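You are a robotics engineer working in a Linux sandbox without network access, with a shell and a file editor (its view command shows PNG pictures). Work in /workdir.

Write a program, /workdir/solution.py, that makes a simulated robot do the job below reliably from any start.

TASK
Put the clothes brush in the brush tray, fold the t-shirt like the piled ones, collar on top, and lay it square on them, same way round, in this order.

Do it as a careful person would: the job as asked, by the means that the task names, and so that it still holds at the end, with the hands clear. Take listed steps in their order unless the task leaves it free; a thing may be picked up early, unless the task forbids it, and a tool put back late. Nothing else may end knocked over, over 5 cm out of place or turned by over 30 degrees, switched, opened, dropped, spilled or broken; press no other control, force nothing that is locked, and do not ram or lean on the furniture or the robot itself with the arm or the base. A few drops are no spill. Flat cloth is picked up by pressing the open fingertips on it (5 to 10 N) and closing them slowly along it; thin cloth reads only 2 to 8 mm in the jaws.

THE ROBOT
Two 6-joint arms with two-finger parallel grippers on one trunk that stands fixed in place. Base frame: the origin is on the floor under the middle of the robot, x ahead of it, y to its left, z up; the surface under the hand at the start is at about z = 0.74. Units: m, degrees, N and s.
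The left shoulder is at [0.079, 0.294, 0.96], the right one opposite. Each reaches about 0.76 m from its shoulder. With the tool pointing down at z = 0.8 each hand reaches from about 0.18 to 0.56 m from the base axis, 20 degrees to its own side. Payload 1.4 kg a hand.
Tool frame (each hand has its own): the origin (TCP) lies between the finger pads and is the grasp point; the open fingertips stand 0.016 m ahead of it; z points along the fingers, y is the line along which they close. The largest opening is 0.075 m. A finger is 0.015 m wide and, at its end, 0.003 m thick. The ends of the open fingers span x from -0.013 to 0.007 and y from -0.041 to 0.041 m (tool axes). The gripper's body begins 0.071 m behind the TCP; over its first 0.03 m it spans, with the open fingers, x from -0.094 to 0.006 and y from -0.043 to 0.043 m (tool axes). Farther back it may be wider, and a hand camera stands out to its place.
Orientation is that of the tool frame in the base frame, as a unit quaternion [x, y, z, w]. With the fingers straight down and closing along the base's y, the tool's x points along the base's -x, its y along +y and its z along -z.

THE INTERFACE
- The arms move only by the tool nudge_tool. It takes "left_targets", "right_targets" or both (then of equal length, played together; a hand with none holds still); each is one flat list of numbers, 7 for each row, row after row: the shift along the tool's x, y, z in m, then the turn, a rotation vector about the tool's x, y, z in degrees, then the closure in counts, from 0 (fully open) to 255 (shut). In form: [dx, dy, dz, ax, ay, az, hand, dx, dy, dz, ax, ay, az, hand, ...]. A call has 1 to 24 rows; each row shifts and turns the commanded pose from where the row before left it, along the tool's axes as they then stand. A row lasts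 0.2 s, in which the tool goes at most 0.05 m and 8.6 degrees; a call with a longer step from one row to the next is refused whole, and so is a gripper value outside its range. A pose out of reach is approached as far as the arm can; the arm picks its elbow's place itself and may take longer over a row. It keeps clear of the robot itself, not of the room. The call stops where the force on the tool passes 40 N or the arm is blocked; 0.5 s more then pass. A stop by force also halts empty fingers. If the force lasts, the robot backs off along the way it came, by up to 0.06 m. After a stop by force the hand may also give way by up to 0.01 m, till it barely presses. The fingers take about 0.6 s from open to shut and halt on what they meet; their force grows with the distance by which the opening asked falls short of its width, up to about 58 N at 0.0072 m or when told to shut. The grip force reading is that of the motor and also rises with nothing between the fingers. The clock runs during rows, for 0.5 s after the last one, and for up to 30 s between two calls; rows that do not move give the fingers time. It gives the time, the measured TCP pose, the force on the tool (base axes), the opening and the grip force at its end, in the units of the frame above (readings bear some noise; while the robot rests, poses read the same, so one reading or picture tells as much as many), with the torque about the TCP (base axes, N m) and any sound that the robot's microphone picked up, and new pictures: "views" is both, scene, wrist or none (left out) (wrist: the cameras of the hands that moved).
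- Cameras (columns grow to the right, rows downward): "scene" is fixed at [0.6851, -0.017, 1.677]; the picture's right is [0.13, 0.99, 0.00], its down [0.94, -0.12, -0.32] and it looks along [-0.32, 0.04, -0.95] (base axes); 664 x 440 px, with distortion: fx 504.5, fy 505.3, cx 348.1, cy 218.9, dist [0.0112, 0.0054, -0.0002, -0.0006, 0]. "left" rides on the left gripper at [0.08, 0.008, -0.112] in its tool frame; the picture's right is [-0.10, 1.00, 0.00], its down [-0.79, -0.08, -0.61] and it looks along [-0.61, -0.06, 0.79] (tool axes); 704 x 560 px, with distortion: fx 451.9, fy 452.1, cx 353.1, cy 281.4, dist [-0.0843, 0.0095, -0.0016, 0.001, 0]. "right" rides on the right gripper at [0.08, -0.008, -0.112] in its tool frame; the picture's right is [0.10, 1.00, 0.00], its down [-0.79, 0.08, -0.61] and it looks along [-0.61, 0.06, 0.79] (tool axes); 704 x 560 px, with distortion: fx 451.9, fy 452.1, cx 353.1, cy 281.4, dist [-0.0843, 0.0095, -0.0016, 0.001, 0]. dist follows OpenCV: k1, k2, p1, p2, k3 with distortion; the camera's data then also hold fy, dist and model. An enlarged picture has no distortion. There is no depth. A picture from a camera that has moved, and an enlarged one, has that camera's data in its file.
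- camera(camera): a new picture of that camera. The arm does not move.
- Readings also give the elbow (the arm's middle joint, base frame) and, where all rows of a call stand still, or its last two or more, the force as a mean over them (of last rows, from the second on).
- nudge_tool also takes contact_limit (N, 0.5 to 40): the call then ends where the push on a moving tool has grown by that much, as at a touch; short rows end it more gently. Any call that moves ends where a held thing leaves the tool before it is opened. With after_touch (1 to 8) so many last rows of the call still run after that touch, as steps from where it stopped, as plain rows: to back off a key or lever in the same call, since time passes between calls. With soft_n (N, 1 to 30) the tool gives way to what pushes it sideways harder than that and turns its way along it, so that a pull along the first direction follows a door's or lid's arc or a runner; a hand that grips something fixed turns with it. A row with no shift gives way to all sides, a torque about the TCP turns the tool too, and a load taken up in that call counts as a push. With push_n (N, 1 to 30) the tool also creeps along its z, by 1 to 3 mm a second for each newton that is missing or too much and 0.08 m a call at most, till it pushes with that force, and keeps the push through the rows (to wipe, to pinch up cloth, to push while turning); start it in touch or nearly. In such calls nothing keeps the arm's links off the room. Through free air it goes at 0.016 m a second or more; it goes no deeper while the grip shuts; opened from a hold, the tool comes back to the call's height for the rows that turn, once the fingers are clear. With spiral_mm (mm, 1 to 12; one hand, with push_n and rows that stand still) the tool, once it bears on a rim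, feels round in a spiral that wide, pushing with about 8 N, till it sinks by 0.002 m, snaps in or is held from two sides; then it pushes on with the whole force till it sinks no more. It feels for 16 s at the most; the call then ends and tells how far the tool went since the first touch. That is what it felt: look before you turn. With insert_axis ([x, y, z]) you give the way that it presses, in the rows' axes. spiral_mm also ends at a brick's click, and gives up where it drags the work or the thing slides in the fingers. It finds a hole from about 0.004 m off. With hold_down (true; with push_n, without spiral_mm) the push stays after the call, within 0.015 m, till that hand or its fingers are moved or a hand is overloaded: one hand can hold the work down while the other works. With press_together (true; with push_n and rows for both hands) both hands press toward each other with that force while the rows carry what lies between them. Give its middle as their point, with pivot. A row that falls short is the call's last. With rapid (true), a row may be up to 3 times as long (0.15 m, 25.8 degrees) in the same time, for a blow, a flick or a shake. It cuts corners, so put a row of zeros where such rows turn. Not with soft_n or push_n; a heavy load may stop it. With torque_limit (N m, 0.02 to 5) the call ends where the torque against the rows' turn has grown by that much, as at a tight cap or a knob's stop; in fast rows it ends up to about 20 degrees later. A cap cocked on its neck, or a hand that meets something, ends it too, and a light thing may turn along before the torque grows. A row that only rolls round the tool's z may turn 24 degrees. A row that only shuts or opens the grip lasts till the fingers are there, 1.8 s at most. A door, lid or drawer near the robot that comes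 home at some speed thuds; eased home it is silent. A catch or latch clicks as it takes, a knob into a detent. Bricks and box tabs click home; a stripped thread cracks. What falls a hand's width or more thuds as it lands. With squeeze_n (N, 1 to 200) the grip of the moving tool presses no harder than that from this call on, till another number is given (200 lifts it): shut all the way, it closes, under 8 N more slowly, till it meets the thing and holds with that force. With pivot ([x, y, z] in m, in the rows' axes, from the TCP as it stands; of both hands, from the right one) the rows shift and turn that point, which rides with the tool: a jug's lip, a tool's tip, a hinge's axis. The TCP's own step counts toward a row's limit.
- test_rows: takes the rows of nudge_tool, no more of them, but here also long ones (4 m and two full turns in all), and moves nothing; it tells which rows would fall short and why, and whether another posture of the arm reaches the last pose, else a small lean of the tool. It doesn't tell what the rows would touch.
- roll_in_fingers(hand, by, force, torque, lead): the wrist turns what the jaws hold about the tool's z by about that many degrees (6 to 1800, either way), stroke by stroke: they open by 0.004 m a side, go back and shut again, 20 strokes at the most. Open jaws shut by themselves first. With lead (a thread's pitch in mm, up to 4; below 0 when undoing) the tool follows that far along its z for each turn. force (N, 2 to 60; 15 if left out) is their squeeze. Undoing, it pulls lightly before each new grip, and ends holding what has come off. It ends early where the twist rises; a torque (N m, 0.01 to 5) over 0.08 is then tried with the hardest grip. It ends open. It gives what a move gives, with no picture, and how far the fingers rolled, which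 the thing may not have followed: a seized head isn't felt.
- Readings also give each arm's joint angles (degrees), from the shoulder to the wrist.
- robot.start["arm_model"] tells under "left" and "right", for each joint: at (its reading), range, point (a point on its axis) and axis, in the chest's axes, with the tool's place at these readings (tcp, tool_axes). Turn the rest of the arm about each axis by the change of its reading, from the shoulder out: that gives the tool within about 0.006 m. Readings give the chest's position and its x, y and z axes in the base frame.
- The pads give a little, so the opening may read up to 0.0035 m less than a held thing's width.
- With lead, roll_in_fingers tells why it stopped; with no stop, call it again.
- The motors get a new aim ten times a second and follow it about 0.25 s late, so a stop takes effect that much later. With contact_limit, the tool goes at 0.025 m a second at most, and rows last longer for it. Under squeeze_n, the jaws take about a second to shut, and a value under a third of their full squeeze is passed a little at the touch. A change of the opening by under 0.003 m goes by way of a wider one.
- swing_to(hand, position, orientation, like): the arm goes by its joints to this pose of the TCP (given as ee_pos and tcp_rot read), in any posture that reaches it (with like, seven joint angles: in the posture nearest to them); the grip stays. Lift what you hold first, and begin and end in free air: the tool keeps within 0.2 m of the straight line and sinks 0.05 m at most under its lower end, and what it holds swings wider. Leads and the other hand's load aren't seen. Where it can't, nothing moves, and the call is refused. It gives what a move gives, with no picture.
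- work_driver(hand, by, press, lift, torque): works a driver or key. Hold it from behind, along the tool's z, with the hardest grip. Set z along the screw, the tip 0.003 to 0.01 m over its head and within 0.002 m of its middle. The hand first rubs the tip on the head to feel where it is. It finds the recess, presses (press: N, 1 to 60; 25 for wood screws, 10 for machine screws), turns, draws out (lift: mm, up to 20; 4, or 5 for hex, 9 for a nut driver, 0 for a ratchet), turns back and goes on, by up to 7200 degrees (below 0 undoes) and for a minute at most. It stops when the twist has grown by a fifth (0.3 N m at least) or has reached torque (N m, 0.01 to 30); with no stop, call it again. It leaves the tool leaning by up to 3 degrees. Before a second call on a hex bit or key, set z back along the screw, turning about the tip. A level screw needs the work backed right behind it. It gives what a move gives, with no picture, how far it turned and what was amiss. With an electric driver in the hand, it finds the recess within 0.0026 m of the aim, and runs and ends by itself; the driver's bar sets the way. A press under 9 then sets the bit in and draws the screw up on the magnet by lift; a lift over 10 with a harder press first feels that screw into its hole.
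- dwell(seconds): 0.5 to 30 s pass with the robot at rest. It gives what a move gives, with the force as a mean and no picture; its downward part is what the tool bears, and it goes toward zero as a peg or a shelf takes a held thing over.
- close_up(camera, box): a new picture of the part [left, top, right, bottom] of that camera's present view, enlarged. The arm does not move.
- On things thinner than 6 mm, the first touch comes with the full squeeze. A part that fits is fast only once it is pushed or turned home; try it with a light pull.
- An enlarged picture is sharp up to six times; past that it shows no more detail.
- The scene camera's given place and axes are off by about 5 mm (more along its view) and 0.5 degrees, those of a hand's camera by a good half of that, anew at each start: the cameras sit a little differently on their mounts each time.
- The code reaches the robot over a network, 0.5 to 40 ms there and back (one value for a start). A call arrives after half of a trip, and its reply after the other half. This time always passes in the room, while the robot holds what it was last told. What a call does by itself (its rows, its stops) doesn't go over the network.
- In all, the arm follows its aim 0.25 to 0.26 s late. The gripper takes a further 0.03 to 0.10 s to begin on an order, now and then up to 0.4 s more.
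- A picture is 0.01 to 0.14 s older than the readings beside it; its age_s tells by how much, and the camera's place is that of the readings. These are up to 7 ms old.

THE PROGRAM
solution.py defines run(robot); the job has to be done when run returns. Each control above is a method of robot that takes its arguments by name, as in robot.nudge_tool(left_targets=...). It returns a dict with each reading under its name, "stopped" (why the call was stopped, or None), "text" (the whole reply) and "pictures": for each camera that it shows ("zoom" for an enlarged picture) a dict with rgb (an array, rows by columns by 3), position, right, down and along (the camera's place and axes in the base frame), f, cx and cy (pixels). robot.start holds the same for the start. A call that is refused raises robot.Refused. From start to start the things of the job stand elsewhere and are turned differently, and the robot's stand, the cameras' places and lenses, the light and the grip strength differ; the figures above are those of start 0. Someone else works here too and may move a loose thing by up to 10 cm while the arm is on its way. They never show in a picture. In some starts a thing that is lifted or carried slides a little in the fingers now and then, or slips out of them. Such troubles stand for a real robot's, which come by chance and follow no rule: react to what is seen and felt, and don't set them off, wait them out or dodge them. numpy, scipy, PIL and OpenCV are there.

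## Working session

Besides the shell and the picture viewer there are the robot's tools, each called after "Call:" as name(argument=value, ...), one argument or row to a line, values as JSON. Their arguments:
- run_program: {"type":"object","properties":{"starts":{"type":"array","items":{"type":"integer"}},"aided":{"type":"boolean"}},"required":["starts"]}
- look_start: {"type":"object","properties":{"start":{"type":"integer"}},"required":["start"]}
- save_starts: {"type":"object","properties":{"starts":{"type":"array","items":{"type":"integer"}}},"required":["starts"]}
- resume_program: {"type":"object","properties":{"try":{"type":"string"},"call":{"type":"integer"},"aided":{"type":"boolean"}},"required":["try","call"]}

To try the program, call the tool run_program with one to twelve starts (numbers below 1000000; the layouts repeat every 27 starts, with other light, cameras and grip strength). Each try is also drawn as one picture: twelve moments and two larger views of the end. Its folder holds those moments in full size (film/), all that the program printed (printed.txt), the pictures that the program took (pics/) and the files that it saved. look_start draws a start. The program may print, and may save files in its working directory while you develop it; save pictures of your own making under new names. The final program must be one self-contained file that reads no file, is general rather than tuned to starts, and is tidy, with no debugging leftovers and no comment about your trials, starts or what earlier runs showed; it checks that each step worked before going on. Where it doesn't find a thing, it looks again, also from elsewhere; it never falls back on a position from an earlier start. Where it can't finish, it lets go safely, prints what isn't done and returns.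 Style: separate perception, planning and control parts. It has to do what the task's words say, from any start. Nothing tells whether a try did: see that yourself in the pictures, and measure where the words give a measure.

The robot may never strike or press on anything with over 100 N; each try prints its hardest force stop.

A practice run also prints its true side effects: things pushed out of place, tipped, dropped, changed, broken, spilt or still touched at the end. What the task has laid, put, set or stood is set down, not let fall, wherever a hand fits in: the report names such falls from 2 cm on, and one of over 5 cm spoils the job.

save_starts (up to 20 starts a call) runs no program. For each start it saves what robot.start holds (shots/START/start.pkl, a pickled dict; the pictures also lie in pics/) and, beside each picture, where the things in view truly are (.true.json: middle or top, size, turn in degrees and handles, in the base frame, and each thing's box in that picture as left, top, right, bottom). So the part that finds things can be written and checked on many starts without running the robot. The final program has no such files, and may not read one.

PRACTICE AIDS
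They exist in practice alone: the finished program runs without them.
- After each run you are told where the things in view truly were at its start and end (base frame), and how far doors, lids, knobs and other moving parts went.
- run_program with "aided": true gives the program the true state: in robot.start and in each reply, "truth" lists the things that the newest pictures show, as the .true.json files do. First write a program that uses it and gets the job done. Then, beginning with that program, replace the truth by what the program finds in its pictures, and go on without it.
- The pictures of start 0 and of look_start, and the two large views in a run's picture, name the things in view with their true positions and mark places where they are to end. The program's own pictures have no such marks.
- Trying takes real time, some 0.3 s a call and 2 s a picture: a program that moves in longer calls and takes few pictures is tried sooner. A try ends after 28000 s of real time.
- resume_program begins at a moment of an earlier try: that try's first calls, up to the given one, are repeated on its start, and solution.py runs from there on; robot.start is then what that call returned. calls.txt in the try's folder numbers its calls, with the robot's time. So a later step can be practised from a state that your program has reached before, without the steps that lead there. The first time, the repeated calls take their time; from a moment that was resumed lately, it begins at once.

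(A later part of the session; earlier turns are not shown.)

```bash
cd /workdir; cat src/2_plan.py src/3_ctl.py
```

```text
# ---------------------------------------------------------------- planning

class Arm:
    """Closed-form inverse kinematics of one arm, from the model the robot gives."""

    MARGINS = np.array([(5, 5, 36, 6, 5, 4), (5, 5, 5, 6, 5, 4)])   # free at each range's ends

    def __init__(self, model, chest):
        self.turning = [i for i, axis in enumerate(model["axis"]) if any(axis)]
        self.at, self.range, points, axes = (np.array(model[key], float)[self.turning]
                                             for key in ("at", "range", "point", "axis"))
        self.errors = np.zeros(6)
        self.base, shoulder, elbow, knuckle, tilt, roll = points + chest
        tcp, rot = model["tcp"] + chest, np.array(model["tool_axes"]).T
        wrist = roll + axes[5] * ((tilt - roll) @ axes[5])
        out = unit((wrist - self.base) * FLAT)
        across = np.cross(UP, out)
        self.wrist = rot.T @ (wrist - tcp)
        self.shoulder = complex((shoulder - self.base) @ out, shoulder[2] - self.base[2])
        self.upper, self.fore, self.palm = (
            np.linalg.norm(np.cross(b - a, axis)) for a, b, axis in
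            ((shoulder, elbow, across), (elbow, knuckle, across), (knuckle, wrist, axes[4])))
        self.signs = np.sign((axes * [UP, -across, -across, -across, out, rot[:, 2]]).sum(1))
        self.zero = self.at - self.signs * self.link_angles(tcp, rot)

    def link_angles(self, pos, rot):
        """Each link's angle to the one before it; the elbow is straight for a pose too far."""
        wrist = pos + rot @ self.wrist - self.base
        out = unit(wrist * FLAT)
        x, y, z = np.moveaxis((np.cross(UP, out)[..., None] * rot).sum(-2), -1, 0)
        pitch = np.arctan2((rot[..., 2] * out).sum(-1), -rot[..., 2, 2])
        span = ((wrist * out).sum(-1) + 1j * wrist[..., 2] - self.shoulder
                + self.palm * 1j * np.exp(1j * pitch))
        cosine = (self.upper ** 2 + abs(span) ** 2 - self.fore ** 2) / (2 * self.upper * abs(span))
        upper = np.angle(span) + np.arccos(np.clip(cosine, -1, 1))
        fore = np.angle(span - self.upper * np.exp(1j * upper))
        return np.degrees(np.stack([np.arctan2(out[..., 1], out[..., 0]), upper, fore - upper,
                                    pitch - fore, np.arcsin(z.clip(-1, 1)), np.arctan2(x, y)], -1))

    def joints(self, pos, rot):
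        return self.zero + self.signs * self.link_angles(pos, rot)

    def displacement(self, pos, rot, errors):
        """The motion from a read pose to the true one.

        `errors` holds how far the wrist's three joints are off, then how far the TCP is.
        """
        across = np.cross(UP, unit((pos + rot @ self.wrist - self.base) * FLAT))
        axes = np.array([across, unit(np.cross(across, rot[:, 2])), rot[:, 2]])
        return rigid(errors[:3] @ axes, pos, errors[3:])

    def true_pose(self, pos, rot):
        motion = self.displacement(pos, rot, self.errors)
        return moved(motion, pos), motion[:3, :3] @ rot

    def command_for(self, pos, rot):
        """The pose to ask for so that the tool truly gets to this one."""
        motion = self.displacement(pos, rot, -self.errors)
        return moved(motion, pos), motion[:3, :3] @ rot

    def allows(self, joints):
        return np.all((joints > self.range[:, 0] + self.MARGINS[0])
                      & (joints < self.range[:, 1] - self.MARGINS[1]), axis=-1)

    def reaches(self, pos, rot):
        return self.allows(self.joints(*self.command_for(pos, rot)))

    def azimuth(self, pos):
        return heading_of(pos - self.base)

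    def within_reach(self, pos, rot):
        """The orientation nearest to `rot` that the arm can take at `pos`."""
        if self.reaches(pos, rot):
            return rot
        turns, tilts = deviations()
        options = turns @ rot @ tilts
        motion = self.displacement(pos, rot, -self.errors)
        possible = self.allows(self.joints(moved(motion, pos), motion[:3, :3] @ options))
        if not possible.any():
            raise Failed(f"the place {np.round(pos, 2)} is out of reach")
        return options[possible.argmax()]


@functools.cache
def deviations():
    """Turns about the vertical and tilts of the tool; those that spoil a grasp least come first."""
    angles = corners(range(-40, 41, 5), range(-60, 61, 3), range(-48, 49, 3))
    angles = angles[np.argsort(angles ** 2 @ (2, 1, 3))]
    return (Rotation.from_rotvec(angles[:, :1] * UP, degrees=True).as_matrix(),
            Rotation.from_euler("YX", angles[:, 1:], degrees=True).as_matrix())


Waypoint = namedtuple("Waypoint", "pos rot gap", defaults=(None, None, None))


def lookout(arm, spot):
    """A pose from which the hand's camera has a clear view of a spot on the table."""
    azimuth = arm.azimuth(spot)
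    distance = np.linalg.norm((spot - arm.base) * FLAT)
    reach = np.clip(distance - 0.06, 0.26, 0.47)
    lean = np.degrees(np.arctan2(distance - reach + 0.08, 0.32)) - 22
    return at_height(arm.base + reach * towards(azimuth), 0.95), tool(azimuth, lean)


class Hold(namedtuple("Hold", "yaw lean side")):
    """How the hand stands to the brush, in the angles of `tool`."""

    @classmethod
    def of(cls, rot):
        yaw, pitch, side = Rotation.from_matrix(rot @ tool(0)).as_euler("ZYX", degrees=True)
        return cls(yaw, -pitch, side)

    @property
    def rot(self):
        return tool(*self)

    @property
    def height(self):
        """Of the TCP, with the pads on the brush's back and the lower finger off the table."""
        return BRUSH_TOP - 0.004 + 0.015 * abs(np.sin(np.radians(self.side)))

    def over(self, place):
        """Where the TCP belongs for the brush to end at `place`; a tilted one settles outwards."""
        return place.at(z=self.height) - 0.035 * np.sin(np.radians(self.side)) * towards(self.yaw + 90)


def level_hold(arm, place, yaw, lean, most):
    """The hold at `place` that tilts least to the side, by `most` at most; else None."""
    for side in sorted(range(-most, most + 1, 4), key=abs):
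        hold = Hold(wrapped(yaw), lean, side)
        if all(arm.reaches(place.at(z=hold.height + lift), hold.rot) for lift in (0, 0.05)):
            return hold
    return None


def plan_set_down(arm, target, lean):
    """Cost and hold for laying a brush, held with `lean`, lengthwise at `target`."""
    options = []
    for flip, askew, pitch in itertools.product((0, 180), (0, -10, 10), (0, -8, 8)):
        hold = level_hold(arm, target, target.heading + flip + askew, lean + pitch, 48)
        if hold:
            options.append((hold.side ** 2 / 20 + 0.7 * abs(askew) + abs(pitch), hold))
    return min(options, default=(np.inf, None))


def plan_pick(arm, brush, target):
    """The hold for picking the brush up that suits the target too; None if there is none."""
    options = []
    for lean in (0, 10, 20, 30):
        cost = plan_set_down(arm, target, lean)[0]
        for flip in (0, 180):
            hold = level_hold(arm, brush, brush.heading + flip, lean, 20)
            if hold and np.isfinite(cost):
                options.append((cost + hold.side ** 2 / 15 + 0.1 * lean, hold))
    return min(options, default=(np.inf, None))[1]


def carry_path(arm, start, end, first, last, pile):
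    """A low path from one hold to another; it bows away from the pile, or else rises over it."""
    path = []
    for share in np.linspace(0, 1, 7):
        pos = at_height(start + share * (end - start), CARRY)
        pos[0] += np.sin(np.pi * share) * 0.3 * max(0.0, end[0] - start[0])
        if np.all(np.abs(pile.local(pos)) < 0.19):
            pos[2] += PILE_TOP - TRAY_TOP
        hold = Hold(*np.add(first, share * np.subtract(last, first)))
        path.append(Waypoint(pos, arm.within_reach(pos, hold.rot)))
    return path


# How an edge of cloth is pinched: the jaws' opening, how far outside the edge the outer finger
# comes down, the tilt that puts that finger lower, the share of its way that the inner finger
# is spared, and how thick the edge is.
Style = namedtuple("Style", "gap clear dip scoop thickness")
CUFF_PINCH = Style(0.035, 0.005, 2, 0.0, 0.004)
SIDE_PINCH = Style(0.03, 0.002, 2, 0.0, 0.008)
HEM_PINCH = Style(0.035, 0.007, 6, 0.5, 0.008)
FOLD_PINCH = Style(0.045, 0.012, 12, 0.7, 0.02)


class Pinch(namedtuple("Pinch", "edge inward rot style")):
    """A point of an edge of cloth, the way from it into the cloth, and the tool's orientation."""

    @classmethod
    def plan(cls, arm, edge, inward, rot, style):
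        rot = turn_about(np.cross(inward, UP), style.dip) @ rot
        pinch = cls(at_height(edge, TABLE), inward, rot, style)
        return pinch._replace(rot=arm.within_reach(pinch.tcp, rot))

    @property
    def tcp(self):
        """Where the TCP is when the outer fingertip stands on the table."""
        closing = self.rot[:, 1] * np.sign(self.rot[:, 1] @ self.inward)
        fingertip = self.edge - self.style.clear * self.inward
        return fingertip - TIP * self.rot[:, 2] + self.style.gap / 2 * closing


def clear_of_stand(tip, yaw):
    """An orientation near `yaw` 0 that leans back to keep the hand's camera off the robot's stand."""
    return tool(yaw, np.interp(tip[0], (0.22, 0.32), (-33, 0)))


def arc_path(arm, start, tip, rot, height):
    """An arc from the waypoint `start` that ends with the fingertips at `tip`."""
    end = tip - TIP * arm.within_reach(tip + TIP * UP, rot)[:, 2]
    path = []
    for share in np.linspace(0, 1, 7)[1:]:
        pos = (start.pos + (end - start.pos) * (1 - np.cos(np.pi * share)) / 2
               + height * np.sin(np.pi * share) * UP)
        path.append(Waypoint(pos, arm.within_reach(pos, between(start.rot, rot, share))))
    return path


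def plan_tuck(arm, patch, shirt):
    """How to fold in the part that sticks out most at a side; None if none does by much.

    Gives the pinch, and the end of the fingertips' arc with their orientation and its height.
    """
    aheads, lefts = shirt.local(patch.points)
    corner = abs(lefts).argmax()
    if abs(lefts[corner]) < HALF_WIDTH + 0.02:
        return None
    side, at_hem = np.sign(lefts[corner]), aheads[corner] < 0.1
    ahead = max(aheads[corner], 0.012) + (0.022 if at_hem else 0.0)
    half, further = (patch.extent(shirt.at(ahead + more), side * shirt.left) for more in (0, 0.06))
    slant = np.degrees(np.arctan2(half - further, 0.06)).clip(0, 30) if at_hem else 0.0
    edge = shirt.at(ahead, side * half)
    yaw = shirt.heading - side * slant
    pinch = Pinch.plan(arm, edge, towards(yaw - side * 90), clear_of_stand(edge, yaw), SIDE_PINCH)
    way = 1.4 * (half - HALF_WIDTH) + 0.005
    tip = shirt.at(min(ahead, 0.042) if at_hem else ahead, side * (half - 0.015 - way), TABLE + 0.015)
    rot = clear_of_stand(tip, shirt.heading + side * slant / 2)
    return pinch, tip, rot, 0.02 + 0.33 * way


def facing(side, heading):
    """How the hand on this side holds a cross edge of the shirt: leaning towards the other hand."""
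    return tool(heading - 90 * side, 23)


def paired_path(arm, left, stations, rot_at):
    """One hand's part in carrying an edge through stations (place, distance ahead, height)."""
    path = []
    for place, ahead, z in stations:
        pos = place.at(ahead, left, z)
        path.append(Waypoint(pos, arm.within_reach(pos, rot_at(pos, place.heading))))
    return path


def trailing(pos, heading):
    """How a hand holds a side of the hem: it leans on as it goes, as the cloth turns over."""
    return tool(heading, np.interp(pos[0], (0.27, 0.5), (-15, 35)))


# ----------------------------------------------------------------- control

class Hand:
    """One hand: where it is and where it has been told to go (its aim).

    Both are true poses; the robot's readings and commands differ by the arm's errors.
    """

    def __init__(self, name, start):
        self.name = name
        self.side = 1 if name == "left" else -1
        self.arm = Arm(start["arm_model"][name], vec(*start["chest position"]))
        self.read(start)
        self.aim = Waypoint(self.pos, self.rot, min(self.gap, FULL_GAP))

    def read(self, reply):
        self.reading = (vec(*reply[f"{self.name}_ee_pos"]),
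                        Rotation.from_quat(reply[f"{self.name}_tcp_rot"]).as_matrix())
        self.gap = reply[f"{self.name}_finger_gap"]
        self.elbow = vec(*reply[f"{self.name}_elbow"])
        self.pos, self.rot = self.arm.true_pose(*self.reading)

    def allow_for(self, errors):
        """From now on, reckon with these errors of the arm."""
        command = self.arm.command_for(*self.aim[:2])
        self.arm.errors = errors
        self.aim = Waypoint(*self.arm.true_pose(*command), self.aim.gap)
        self.pos, self.rot = self.arm.true_pose(*self.reading)

    def allowing_for_lag(self, target):
        """The aim that brings the hand to `target`, going by how it trails its aim now."""
        return target + np.clip(0.8 * (self.aim.pos - self.pos), -0.012, 0.012)

    def row_to(self, pose):
        """The nudge_tool row from the aim to `pose`, which becomes the aim."""
        start, axes = self.arm.command_for(*self.aim[:2])
        end, rot = self.arm.command_for(*pose[:2])
        row = [*axes.T @ (end - start), *turn_between(axes, rot),
               round(255 * (1 - pose.gap / FULL_GAP))]
        self.aim = pose
        return [float(value) for value in row]

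    def gripper_parts(self):
        """Corners of convex parts that cover the fingers and the gripper's front."""
        parts = [corners((-0.09, 0.006), (-0.05, 0.05), (-0.066, -0.09))]
        for side in (-1, 1):
            face = side * (self.gap / 2 - 0.001)
            parts.append(np.vstack([
                corners((-0.013, 0.007), (face, face + side * 0.005), [TIP]),
                corners((-0.035, 0.012), (face, face + side * 0.028), [-0.055]),
                corners((-0.06, 0.006), (face, face + side * 0.028), [-0.075])]))
        return [self.pos + part @ self.rot.T for part in parts]

    def arm_parts(self):
        """The same for the rest of the hand, its camera and the arm."""
        parts = [corners((-0.095, 0.01), (-0.05, 0.05), (-0.07, -0.27)),
                 corners((0.0, 0.11), (-0.025, 0.025), (-0.09, -0.15))]
        parts = [self.pos + part @ self.rot.T for part in parts]
        joints = [self.arm.base, self.elbow, self.pos + self.rot @ (self.arm.wrist * 1.4)]
        cube = corners(*[(-0.04, 0.04)] * 3)
        return parts + [np.vstack([a + cube, b + cube]) for a, b in itertools.pairwise(joints)]


class Rig:
    """Moves both hands and takes the pictures."""

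    def __init__(self, robot):
        self.robot = robot
        self.left, self.right = Hand("left", robot.start), Hand("right", robot.start)
        self.hands = (self.left, self.right)
        self.scene_correction = np.eye(4)

    def read(self, reply):
        for hand in self.hands:
            hand.read(reply)
        return reply

    def look(self, through=None):
        """A view from the camera of the hand `through`, or else from the scene camera."""
        name = through.name if through else "scene"
        obstacles = []
        for hand in self.hands:
            obstacles += hand.gripper_parts() + ([] if hand is through else hand.arm_parts())
        correction = (through.arm.displacement(*through.reading, through.arm.errors) if through
                      else self.scene_correction)
        return View(self.robot.camera(camera=name)["pictures"][name], correction, obstacles)

    def move(self, paths, step=0.04, hold=0, **options):
        """Take the hands through their waypoints together; False if they were stopped."""
        poses = {hand: [hand.aim] for hand in paths}
        for waypoints in zip(*paths.values()):
            legs = {}
            for hand, waypoint in zip(paths, waypoints):
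                start = poses[hand][-1]
                end = Waypoint(*(old if new is None else new for old, new in zip(start, waypoint)))
                legs[hand] = (start, end)
            count = 1 + int(max(max(np.linalg.norm(end.pos - start.pos) / step,
                                    np.linalg.norm(turn_between(start.rot, end.rot)) / 7.5)
                                for start, end in legs.values()))
            for hand, (start, end) in legs.items():
                poses[hand] += [Waypoint(start.pos + share * (end.pos - start.pos),
                                         between(start.rot, end.rot, share),
                                         start.gap + share * (end.gap - start.gap))
                                for share in np.arange(1, count + 1) / count]
        poses = {hand: path[1:] + path[-1:] * hold for hand, path in poses.items()}
        for first in range(0, max(map(len, poses.values())), 24):
            rows = {f"{hand.name}_targets": [value for pose in path[first:first + 24]
                                             for value in hand.row_to(pose)]
                    for hand, path in poses.items()}
            reply = self.read(self.robot.nudge_tool(**rows, **options))
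            if reply["stopped"] or any(np.linalg.norm(hand.pos - hand.aim.pos) > 0.05
                                       for hand in paths):
                for hand in paths:
                    hand.aim = Waypoint(hand.pos, hand.rot, hand.aim.gap)
                return False
        return True

    def press(self, paths, force):
        """Follow the paths while pushing down on the table with `force`."""
        down = unit(sum(-hand.aim.rot[2] for hand in paths))
        done = self.move(paths, push_n=force, insert_axis=down.tolist())
        for hand in paths:
            hand.aim = hand.aim._replace(pos=at_height(hand.aim.pos, hand.pos[2]))
        return done

    def set_gap(self, hands, gap, **options):
        self.move({hand: [Waypoint(gap=gap)] for hand in hands}, **options)

    def fly(self, hand, pos, rot):
        """Swing an empty hand through free air; this also resets its aim exactly."""
        rot = hand.arm.within_reach(pos, rot)
        command = hand.arm.command_for(pos, rot)
        like = np.zeros(7)
        like[hand.arm.turning] = hand.arm.joints(*command)
        try:
            self.read(self.robot.swing_to(
                hand=hand.name, position=command[0].tolist(), like=like.tolist(),
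                orientation=Rotation.from_matrix(command[1]).as_quat().tolist()))
            hand.aim = Waypoint(pos, rot, hand.aim.gap)
        except self.robot.Refused:
            self.move({hand: [Waypoint(pos, rot)]})
        if np.linalg.norm(hand.pos - pos) > 0.04:
            hand.aim = Waypoint(hand.pos, hand.rot, hand.aim.gap)
            raise Failed(f"the {hand.name} arm was stopped on its way")

    def rise(self, hands, height=0.88):
        """Take hands straight up, clear of everything on the table."""
        targets = {hand: at_height(hand.aim.pos, height)
                   for hand in hands if hand.aim.pos[2] < height}
        if targets:
            self.move({hand: [Waypoint(pos, hand.arm.within_reach(pos, hand.aim.rot))]
                       for hand, pos in targets.items()})

    def park(self, *hands):
        """Take hands out to their sides, where they hide nothing from the scene camera."""
        self.rise(hands)
        for hand in hands:
            spot = vec(0.24, hand.side * 0.54, 0.95)
            if np.linalg.norm(hand.pos - spot) > 0.03:
                self.fly(hand, spot, tool(hand.side * 45, 10))

    def look_at(self, spot):
        """A view of a spot on the table from the nearer hand, which is then parked again."""
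        hand = self.left if spot[1] > 0 else self.right
        self.fly(hand, *lookout(hand.arm, spot))
        view = self.look(hand)
        self.park(hand)
        return view

    def pinch(self, pinches):
        """Take an edge of cloth with each of the hands; False, with open hands, if one misses."""
        for hand, pinch in pinches.items():
            self.fly(hand, pinch.tcp + 0.08 * UP - 0.07 * pinch.rot[:, 2] + vec(0.03, 0, 0), pinch.rot)
        self.move({hand: [Waypoint(pinch.tcp + (0.03 + pinch.style.thickness) * UP, pinch.rot,
                                   pinch.style.gap)] for hand, pinch in pinches.items()})
        pinches = {hand: self.sharpen(hand, pinch) for hand, pinch in pinches.items()}
        for lift in (0.018, 0.006):
            self.move({hand: [Waypoint(hand.allowing_for_lag(pinch.tcp + lift * UP))]
                       for hand, pinch in pinches.items()}, step=0.008)
        paths = {}
        for hand, (_, inward, _, style) in pinches.items():
            paths[hand] = [Waypoint()] * 5 + [
                Waypoint(hand.aim.pos + share * style.scoop * style.gap / 2 * inward,
                         gap=(1 - share) * style.gap) for share in (0.25, 0.5, 0.75, 1, 1)]
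        self.press(paths, 6)
        if self.holding(pinches):
            return True
        self.release(pinches)
        return False

    def sharpen(self, hand, pinch):
        """The pinch, moved to where the hand's own camera shows the edge."""
        along = np.linspace(-0.016, 0.016, 9)[:, None] * np.cross(UP, pinch.inward)
        points = pinch.edge + along + pinch.style.thickness / 2 * UP
        offsets = find_edges(self.look(hand), points, pinch.inward, 0.025)
        if np.isfinite(offsets).sum() < 3:
            return pinch
        return pinch._replace(edge=pinch.edge + np.nanmedian(offsets) * pinch.inward)

    @staticmethod
    def holding(hands):
        return all(hand.gap > CLOTH_GAP for hand in hands)

    def release(self, hands):
        """Let go of cloth and take the hands away."""
        self.set_gap(hands, 0.028, hold=1)
        self.rise(hands, max(hand.aim.pos[2] for hand in hands) + 0.07)
        self.park(*hands)

    def lower(self, hand):
        """Take a hand down till it, or what it holds, touches something."""
        pos = at_height(hand.aim.pos, BRUSH_TOP)
        self.move({hand: [Waypoint(pos, hand.arm.within_reach(pos, hand.aim.rot))]}, contact_limit=12)

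    def let_go(self):
        """Set down whatever the hands hold, and take them away."""
        with contextlib.suppress(Failed, self.robot.Refused):
            for hand in self.hands:
                if hand.aim.gap == 0 and self.holding([hand]):
                    self.lower(hand)
        with contextlib.suppress(Failed, self.robot.Refused):
            self.set_gap(self.hands, 0.06, hold=1, squeeze_n=200)
            self.park(*self.hands)
```

```bash
cd /workdir; cat src/4_job.py; cat dev/dbg.py; cat dev/build.sh
```

```text
# ------------------------------------------------------------------- steps

class Job:
    """The steps of the task, and what has been seen of the things so far."""

    # Where each hand studies the flat shirt from: (towards the collar, to the left, yaw).
    STUDY = dict(left=((0.2, 0.2, 25), (0.24, -0.08, -25), (0.1, 0.13, -90)),
                 right=((0.1, -0.15, 90), (0.18, -0.26, 25), (0.36, -0.36, 75)))

    def __init__(self, robot):
        self.rig = Rig(robot)
        self.brush = self.tray = self.pile = self.shirt = self.packet = None

    # Looking

    def locate(self, name, shape, near, span, swing):
        """Find a thing with the scene camera, or else from above it with a hand's camera."""
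        middle = shape.outline(near)[0].mean(0)
        for shift in (None, (0, 0), (0.1, 0), (-0.1, 0), (0, 0.15), (0, -0.15)):
            view = self.rig.look_at(middle + vec(*shift, 0)) if shift else self.rig.look()
            place = self.find(shape, view, near, span, swing)
            if place:
                return place
        raise Failed(f"the {name} was not found")

    def find(self, shape, view, *where):
        if shape is BRUSH:      # the print on the pile has the colour of wood
            view.hide(PILE.outline(self.pile)[0])
        return shape.find(view, *where)

    def observe(self, centre):
        """The cloth round `centre`; the hands' cameras add what the scene camera misses."""
        views = [self.rig.look()]
        patch = Patch(views, centre)
        while len(views) < 4 and (len(patch.unseen) > 12 or not len(patch.points)):
            gap = patch.unseen.mean(0) if len(patch.unseen) else centre
            views.append(self.rig.look_at(gap))
            patch = Patch(views, centre)
        if len(patch.points) < 1000:
            raise Failed("the t-shirt was not found")
        return patch

    def survey(self):
        self.rig.park(*self.rig.hands)
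        self.shirt = self.locate("t-shirt", SHIRT, Place(0.25, 0.2, 0), 0.12, 30)
        self.calibrate()
        self.pile = self.locate("pile", PILE, Place(0.38, -0.24, 0), 0.18, 30)
        self.tray = self.locate("tray", TRAY, Place(0.62, -0.22, 90), 0.2, 90)
        self.brush = self.locate("brush", BRUSH, Place(0.48, 0.1, 0), 0.25, 90)

    def calibrate(self):
        """Learn how the hands and the scene camera are off, from views of the flat shirt."""
        rig = self.rig
        view = rig.look()
        eye = view.eye
        shots = [Shot(view, lambda errors: rigid(errors[12:15], eye, errors[15:18]))]
        parts = {rig.left: slice(0, 6), rig.right: slice(6, 12)}
        for hand, part in parts.items():
            for ahead, left, yaw in self.STUDY[hand.name]:
                rig.fly(hand, self.shirt.at(ahead, left, 0.92), tool(self.shirt.heading + yaw, 10))
                shots.append(Shot(rig.look(hand), lambda errors, arm=hand.arm, pose=hand.reading,
                                  part=part: arm.displacement(*pose, errors[part])))
            rig.park(hand)
        errors = calibrate(shots, self.shirt, 2 * HAND_SPREADS + SCENE_SPREADS)
        if errors is not None:
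            rig.scene_correction = shots[0].correction(errors)
            for hand, part in parts.items():
                hand.allow_for(errors[part])

    # The brush

    def stow_brush(self):
        """Put the brush in its tray, again if it slips or the tray is moved meanwhile."""
        rig = self.rig
        for _ in range(6):
            if plan_pick(rig.right.arm, self.brush, self.tray):
                self.carry_brush(rig.right, self.tray, is_tray=True)
            else:
                self.carry_brush(rig.left, Place(0.42, 0.04, 20), is_tray=False)
            rig.park(*rig.hands)
            self.tray = self.locate("tray", TRAY, self.tray, 0.15, 90)
            self.brush = self.locate("brush", BRUSH, Place(0.52, -0.06, 0), 0.36, 90)
            ahead, left = self.tray.local(self.brush.at())
            if (abs(ahead) < 0.04 and abs(left) < 0.03
                    and abs(wrapped(self.brush.heading - self.tray.heading, 180)) < 28):
                return
        raise Failed("the brush did not stay in the tray")

    def carry_brush(self, hand, target, is_tray):
        """Take the brush to the tray, or to a place from which the other hand can."""
        rig = self.rig
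        first = self.pick_brush(hand, target)
        if not first:
            return
        above_hold = hand.pos[2] - first.height
        hold, path = first, []
        for _ in range(5):
            if not path:
                last = plan_set_down(hand.arm, target, first.lean)[1]
                if not last:
                    raise Failed("the tray is out of reach")
                end = last.over(target)
                path = carry_path(hand.arm, hand.aim.pos, end, hold, last, self.pile)
            leg, path = path[:4], path[4:]
            if not rig.move({hand: leg}) or hand.gap < 0.025:
                break
            seen = TRAY.follow(rig.look(), target) if is_tray else target
            if seen is not target:
                target, hold, path = seen, Hold.of(hand.aim.rot), []
            elif not path:
                rig.move({hand: [Waypoint(hand.allowing_for_lag(end + 0.03 * UP), last.rot)]})
                end = hand.allowing_for_lag(end + (above_hold - 0.003) * UP)
                rig.move({hand: [Waypoint(end)]}, step=0.015)
                break
        else:
            rig.lower(hand)
        rig.set_gap([hand], 0.058, hold=1, squeeze_n=200)

    def pick_brush(self, hand, target):
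        """Take the brush across its back; gives the hold, or None if it was missed."""
        rig = self.rig
        brush, hold = self.sight_brush(hand, target)
        if not brush:
            return None
        grip = brush.at(z=hold.height)
        rot = hand.arm.within_reach(grip, hold.rot)
        if rig.move({hand: [Waypoint(hand.allowing_for_lag(grip - 0.03 * rot[:, 2]), rot, 0.064),
                            Waypoint(hand.allowing_for_lag(grip))]}, step=0.02):
            rig.set_gap([hand], 0.0, hold=2, squeeze_n=20)
            if hand.gap > 0.025:
                return hold
        rig.set_gap([hand], 0.06, squeeze_n=200)
        return None

    def sight_brush(self, hand, target):
        """Hover before the brush till the hand's camera shows it where it was expected.

        Gives its place as that hand sees it, and the hold; (None, None) if it is lost.
        """
        rig, place = self.rig, self.brush
        for _ in range(3):
            hold = plan_pick(hand.arm, place, target)
            if not hold:
                break
            hover = place.at(z=hold.height + 0.01) - 0.05 * hold.rot[:, 2]
            rig.rise([hand])
            rig.fly(hand, at_height(hover, 0.9), hold.rot)
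            rig.move({hand: [Waypoint(hover, hand.arm.within_reach(hover, hold.rot), FULL_GAP)]})
            seen = self.find(BRUSH, rig.look(hand), place, 0.13, 60)
            if not seen:
                break
            turned = seen.heading - place.heading
            if seen.distance(place) < 0.035 and abs(turned) < 12:
                return seen, hold._replace(yaw=hold.yaw + turned)
            place = seen
        return None, None

    # Folding

    def fold_shirt(self):
        self.fold_sleeve(-1, SHIRT)
        self.fold_sleeve(1, SHIRT_LEFT)
        self.fold_hem(self.tuck_sides())

    def fold_sleeve(self, side, outline):
        """Fold one side in, by carrying its cuff over to the middle of the back."""
        rig, hand = self.rig, self.rig.left
        for attempt in range(4):
            shirt = self.shirt = self.locate("t-shirt", outline, self.shirt, 0.12, 20)
            yaw = shirt.heading + side * CUFF_SLANT
            style = CUFF_PINCH._replace(clear=CUFF_PINCH.clear - 0.006 * attempt)
            cuff = Pinch.plan(hand.arm, shirt.at(CUFF[0], side * CUFF[1]),
                              towards(yaw - side * 90), tool(yaw, 20), style)
            if rig.pinch({hand: cuff}):
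                tip = shirt.at(CUFF[0] + 0.025, -side * 0.005, TABLE + 0.022)
                rot = tool(shirt.heading - side * CUFF_SLANT, 25)
                rig.move({hand: arc_path(hand.arm, hand.aim, tip, rot, 0.09)}, step=0.03)
                rig.release([hand])
                return
        raise Failed("a cuff could not be pinched")

    def measure_strip(self):
        """The shirt with its sides folded in; its place is taken from its upper part."""
        shirt = self.shirt
        patch = self.observe(shirt.at(0.25, 0, TABLE + 0.008))
        middles = [(patch.extent(shirt.at(ahead), shirt.left)
                    - patch.extent(shirt.at(ahead), -shirt.left)) / 2
                   for ahead in np.arange(0.24, 0.44, 0.02)]
        hem = 0.1 - patch.extent(shirt.at(0.1), -shirt.ahead, 0.04)
        self.shirt = shirt.shifted(hem * shirt.ahead
                                   + np.clip(np.median(middles), -0.025, 0.025) * shirt.left)
        return patch

    def tuck_sides(self):
        """Fold in whatever still sticks out at the sides, as the hem's corners do."""
        rig, hand = self.rig, self.rig.left
        for _ in range(5):
            patch, shirt = self.measure_strip(), self.shirt
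            tuck = plan_tuck(hand.arm, patch, shirt)
            if not tuck:
                return patch
            pinch, tip, rot, height = tuck
            if rig.pinch({hand: pinch}):
                rig.move({hand: arc_path(hand.arm, hand.aim, tip, rot, height)}, step=0.03)
                rig.release([hand])
        return self.measure_strip()

    def fold_hem(self, patch):
        """Lift the hem with both hands, which draws the collar into reach, and lay it on that."""
        rig = self.rig
        for _ in range(4):
            shirt, pinches = self.shirt, {}
            for hand in rig.hands:
                outward = hand.side * shirt.left
                half = patch.extent(shirt.at(0.04), outward)
                corner = 0.1 - patch.extent(shirt.at(0.1) + (half - 0.015) * outward, -shirt.ahead)
                inside = shirt.at(max(corner + 0.02, 0.228 - shirt.x))
                edge = inside + patch.extent(inside, outward) * outward
                pinches[hand] = Pinch.plan(hand.arm, edge, -outward,
                                           clear_of_stand(edge, shirt.heading), HEM_PINCH)
            if rig.pinch(pinches):
                break
            patch = self.measure_strip()
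        else:
            raise Failed("the hem could not be pinched")
        lefts = {hand: shirt.local(hand.aim.pos)[1] for hand in rig.hands}
        lift = 0.27 - shirt.x
        self.carry_edge(lefts, [(shirt, lift, z) for z in (0.86, 0.96, 1.04)], trailing)
        neck = lift + 0.26
        points = np.array([shirt.at(neck, left) for left in np.linspace(-0.02, 0.02, 5)])
        offsets = find_edges(rig.look(), points, -shirt.ahead, 0.08)
        if np.isfinite(offsets).any():
            neck -= np.nanmedian(offsets)
        lefts = {hand: np.clip(left, -0.085, 0.085) for hand, left in lefts.items()}
        self.carry_edge(lefts, [(shirt, lift + 0.035, 0.96), (shirt, lift + 0.085, 0.895),
                                (shirt, neck - 0.095, 0.85), (shirt, neck - 0.015, 0.795)], trailing)
        rig.release(rig.hands)
        self.packet = shirt.shifted((neck - 0.09) * shirt.ahead)
        length, width = self.measure_packet()[1:]
        if length > 0.33 or width > 0.3:
            raise Failed("the hem did not stay on the collar")

    def carry_edge(self, lefts, stations, rot_at=None):
        """Carry an edge through the stations, each hand this far to their left."""
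        paths = {hand: paired_path(hand.arm, left, stations, rot_at or (lambda pos, heading: facing(hand.side, heading)))
                 for hand, left in lefts.items()}
        if not (self.rig.move(paths) and self.rig.holding(lefts)):
            raise Failed("the t-shirt was not carried to the end of its way")

    def measure_packet(self):
        """The folded shirt, its length and its width."""
        patch = self.observe(self.packet.at(z=TABLE + 0.014))
        self.packet, length, width = patch.rectangle(self.packet.heading)
        return patch, length, width

    # Stacking

    def stack_shirt(self):
        self.pile = self.locate("pile", PILE, self.pile, 0.132, 40)
        self.spin_packet()
        self.lay_packet()

    def spin_packet(self):
        """Press on the packet and turn it on the table till its collar points at the robot."""
        rig, hand = self.rig, self.rig.left
        goal = Place(0.345, max(self.pile.y + 0.29, 0.06), 180)
        for _ in range(4):
            packet = self.packet
            turn = wrapped(goal.heading - packet.heading + 90) - 90
            if abs(turn) < 15 and packet.distance(goal) < 0.06:
                return
            turn += np.sign(turn) * 18
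            yaw = hand.arm.azimuth(packet.at()) - 0.42 * turn
            start, end = (place.at(z=TABLE + 0.035) for place in (packet, goal))
            rig.fly(hand, start + 0.11 * UP, tool(yaw))
            rig.move({hand: [Waypoint(start, hand.arm.within_reach(start, tool(yaw)), 0.06)]})
            rig.press({hand: [Waypoint()] * 4}, 4)
            start, way = hand.aim.pos, end - start
            rig.press({hand: [Waypoint(start + share * way, tool(yaw + share * turn))
                              for share in np.linspace(0, 1, 4)[1:]]}, 4)
            rig.park(hand)
            self.packet = goal
            self.measure_packet()
        raise Failed("the folded t-shirt did not turn round")

    def lay_packet(self):
        """Lift the packet by its fold and lay it over onto the pile, collar first."""
        rig = self.rig
        for _ in range(4):
            patch, length, width = self.measure_packet()
            packet, pinches = Place(*self.packet[:2], self.packet.heading - 180), {}
            for hand in rig.hands:
                half = patch.extent(packet.at(length / 2 - 0.03), hand.side * packet.left)
                inside = packet.at(0, hand.side * np.clip(half - 0.025, 0.07, 0.095))
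                edge = inside + patch.extent(inside, packet.ahead) * packet.ahead
                pinches[hand] = Pinch.plan(hand.arm, edge, -packet.ahead,
                                           facing(hand.side, packet.heading), FOLD_PINCH)
            if rig.pinch(pinches):
                break
        else:
            raise Failed("the folded t-shirt could not be pinched")
        lefts = {hand: packet.local(hand.aim.pos)[1] + hand.side * 0.002 for hand in rig.hands}
        high = PILE_TOP + length + 0.03
        self.carry_edge(lefts, [(packet, length / 2 - 0.03, 0.86), (packet, 0.07, 0.96),
                                (packet, 0.07, high - 0.01)])
        pile = self.pile = PILE.follow(rig.look(), self.pile)
        far = length / 2 - 0.005
        self.carry_edge(lefts, [(pile, far + 0.005, high)])
        self.carry_edge(lefts, [(pile, far - length * back, PILE_TOP + length * up) for back, up in
                                ((0.02, 0.95), (0.25, 0.72), (0.58, 0.43), (0.85, 0.16))])
        rig.release(rig.hands)
        self.observe(pile.at(z=PILE_TOP + 0.008))


def run(robot):
    job = Job(robot)
    steps = [("putting the brush in its tray", job.stow_brush),
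             ("folding the t-shirt", job.fold_shirt),
             ("laying it square on the pile", job.stack_shirt)]
    try:
        job.survey()
        while steps:
            steps[0][1]()
            del steps[0]
    except (Failed, robot.Refused) as trouble:
        print(f"Not done: {', '.join(name for name, _ in steps)} ({trouble}).")
        job.rig.let_go()
# debugging wrapper appended to the program in development runs
import time as _time, pickle as _pickle, builtins as _b, traceback as _tb
_log=open('log.txt','w')
def print(*a,**k): _b.print(*a,file=_log,flush=True)
np.set_printoptions(precision=3,suppress=True,linewidth=200,legacy='1.25')
Place.__repr__=lambda s:'(%.3f %.3f %.1f)'%tuple(s)
class _Spy:
    def __init__(s,r): s.r=r; s.start=r.start; s.Refused=r.Refused; s.n=0; s.t0=_time.time(); s.truth=r.start.get('truth'); s.rig=None; s.last={}
    def __getattr__(s,k):
        f=getattr(s.r,k)
        def g(**kw):
            import sys
            fr=sys._getframe(1); names=[]
            while fr and len(names)<5:
                if fr.f_code.co_name not in('<dictcomp>','<listcomp>','run','_run','g','move','_newlook','look'): names.append(fr.f_code.co_name)
                if fr.f_code.co_name=='run': break
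                fr=fr.f_back
            try: r=f(**kw)
            except s.Refused as e: print('   REFUSED',k,e); raise
            s.n+=1; s.raw=r.get('truth')
            if k in('camera','close_up'):
                print(f"[{s.n}] cam {kw.get('camera')} <{'<'.join(names[:3])}")
                if r.get('truth'):
                    for t in r['truth']:
                        key=t['name']
                        if key.startswith('folded') and t['centre'][2]<0.785 or 'centre' not in t: continue
                        val=str({a:b for a,b in t.items() if a in('centre','yaw','tilt','corners','neck','top_z')})
                        if s.last.get(key)!=val: print('        TRUE',key,val); s.last[key]=val
            else:
                line=f"[{s.n}] {k[:5]} <{'<'.join(names[:3])} t={r.get('clock')} real={_time.time()-s.t0:.0f} {r['stopped'] or ''}"
                for h in s.rig.hands:
                    if h.name+'_targets' in kw or kw.get('hand')==h.name:
                        p=vec(*r[h.name+'_ee_pos']); R=Rotation.from_quat(r[h.name+'_tcp_rot']).as_matrix()
                        a,aR=(vec(*kw['position']),Rotation.from_quat(kw['orientation']).as_matrix()) if k=='swing_to' else h.arm.command_for(*h.aim[:2])
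                        line+=f"\n       {h.name[0]} {moved(h.arm.displacement(p,R,h.arm.errors),p)} e{np.round((p-a)*1000).astype(int)} a{np.linalg.norm(turn_between(R,aR)):.0f} F{np.round(r[h.name+'_contact_force']).astype(int)} gap {r[h.name+'_finger_gap']}"
                ex=[l for l in r['text'].split('\n') if not l.startswith(('left_','right_','chest','clock','left joints','right joints'))]
                print(line,*ex,flush=True)
            return r
        return g
_look=Rig.look; _views=[]
def _newlook(s,*a,**k):
    v=_look(s,*a,**k); import pickle
    v.n=s.robot.n; v.name=a[0].name if a and a[0] else 'scene'; v.truth=dict(s.robot.last)
    hid=np.isnan(v.maps['cloth'])
    v.draw=v.picture['rgb'].copy(); v.draw[cv2.morphologyEx(hid.astype('u1'),cv2.MORPH_GRADIENT,np.ones((2,2)))>0]=(255,255,0)
    pickle.dump(dict(picture=v.picture,hidden=np.packbits(hid),truth=s.robot.raw,hands={h.name:(h.pos,h.rot,h.gap) for h in s.hands},readings={h.name:h.reading for h in s.hands},offsets={h.name:h.arm.errors for h in s.hands},model=s.robot.start.get('arm_model'),corr=(a[0].arm.displacement(*a[0].reading,a[0].arm.errors) if a and a[0] else s.scene_correction)),open(f'v{v.n:03d}_{v.name}.pkl','wb'))
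    _save(v); s.lastview=v; return v
def _save(v):
    if hasattr(v,'draw'): cv2.imwrite(f'v{v.n:03d}_{v.name}.jpg',v.draw[...,::-1])
def _dots(v,pts,col,r=2):
    if not hasattr(v,'draw'): return
    c,w,a=v.project(np.array(pts,float).reshape(-1,3))
    for x,y,k in zip(c,w,a):
        if k: cv2.circle(v.draw,(int(round(x)),int(round(y))),r,col,-1)
    _save(v)
Rig.look=_newlook
_fit=Shape.fit
def _newfit(s,view,near,*a,**k):
    p,q=_fit(s,view,near,*a,**k); name=[n for n,o in globals().items() if o is s]
    print('     fit',*name,near,'->',p,'%.2f'%q)
    _dots(view,[p.at(w.real,w.imag,s.top) for w in s.points],(0,255,0),1)
    return p,q
Shape.fit=_newfit
_pinit=Patch.__init__
def _newpinit(s,views,centre):
    _pinit(s,views,centre); print('     patch',len(s.points),'unseen',len(s.unseen))
    if len(s.points): _dots(views[-1],s.points[cv2.convexHull(np.float32(s.points[:,:2]),returnPoints=False)[:,0]],(0,255,255),1)
Patch.__init__=_newpinit
def _wrap(owner,name,show):
    f=getattr(owner,name) if not isinstance(owner,dict) else owner[name]
    def g(*a,**k):
        r=f(*a,**k); print('     ',name,show(r,*a)); return r
    if isinstance(owner,dict): owner[name]=g
    else: setattr(owner,name,g)
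def _showsharp(r,rig,hand,pinch):
    v=rig.lastview; z=pinch.style.thickness/2*UP; al=np.linspace(-.016,.016,5)[:,None]*np.cross(UP,pinch.inward)
    _dots(v,pinch.edge+al+z,(255,0,0)); _dots(v,r.edge+al+z,(0,255,0))
    return '%s edge %s moved %.0f mm, hold %s'%(hand.name,r.edge,(r.edge-pinch.edge)@pinch.inward*1e3,np.round(Hold.of(r.rot)))
_wrap(Rig,'sharpen',_showsharp)
_wrap(globals(),'calibrate',lambda r,*a:r)
_wrap(Patch,'rectangle',lambda r,*a:'%s %.3f x %.3f'%r)
_wrap(Job,'measure_strip',lambda r,j:'%s L %s R %s'%(j.shirt,*[[int(1e3*r.extent(j.shirt.at(u),s*j.shirt.left)) for u in (0.01,0.04,0.08,0.15,0.25,0.35,0.44)] for s in (1,-1)]))
_run=run; _init=Rig.__init__
def _newinit(s,robot): _init(s,robot); robot.rig=s
Rig.__init__=_newinit
def _checkpoint(name):
    f=getattr(Job,name)
    def g(job,*a,**k):
        n=job.rig.robot.n; print('=====',name,[x for x in a if isinstance(x,int)],'after call',n)
        state=dict({k:tuple(v) for k,v in vars(job).items() if isinstance(v,Place)},corr=job.rig.scene_correction,hands={h.name:(h.arm.errors,tuple(h.aim)) for h in job.rig.hands},n=n,model=job.rig.robot.start['arm_model'])
        _pickle.dump(state,open(f'state{n}.pkl','wb'))
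        return f(job,*a,**k)
    setattr(Job,name,g)
for _n in ('stow_brush','fold_sleeve','tuck_sides','fold_hem','stack_shirt','lay_packet','square_up'):
    if hasattr(Job,_n): _checkpoint(_n)
def _resume(robot,folder,n):
    st=_pickle.load(open(f'/workdir/runs/{folder}/state{n}.pkl','rb')); robot.n=n
    robot.start=dict(robot.start); robot.start.setdefault('arm_model',st['model']); robot.start.setdefault('chest position',[0,0,0.9599])
    for h in('left','right'):
        for k,v in (('_ee_pos',[0.24,0.54 if h=='left' else -0.54,0.95]),('_tcp_rot',[0,1,0,0]),('_finger_gap',0.03),('_elbow',[0,0.4 if h=='left' else -0.4,1.2])): robot.start.setdefault(h+k,v)
    job=Job(robot); job.rig.scene_correction=st['corr']
    for k,v in st.items():
        if isinstance(v,tuple): setattr(job,k,Place(*v))
    for h in job.rig.hands: h.allow_for(st['hands'][h.name][0]); h.aim=Waypoint(*st['hands'][h.name][1])
    return job
def run(robot):
    spy=_Spy(robot)
    try: globals().get('experiment',_run)(spy)
    except Exception:
        t=_tb.format_exc(); print(t); _b.print(t[-400:])
    _b.print(*[l for l in open('log.txt') if l.startswith('Not done')])
#!/bin/bash
# build.sh [extra files appended before the debug wrapper]; "final" builds the plain program
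cd /workdir
if [ "$1" = final ]; then cat src/[0-9]_*.py > solution.py; else cat src/[0-9]_*.py "$@" dev/dbg.py > solution.py; fi
python3 -m py_compile solution.py && wc -l solution.py
```

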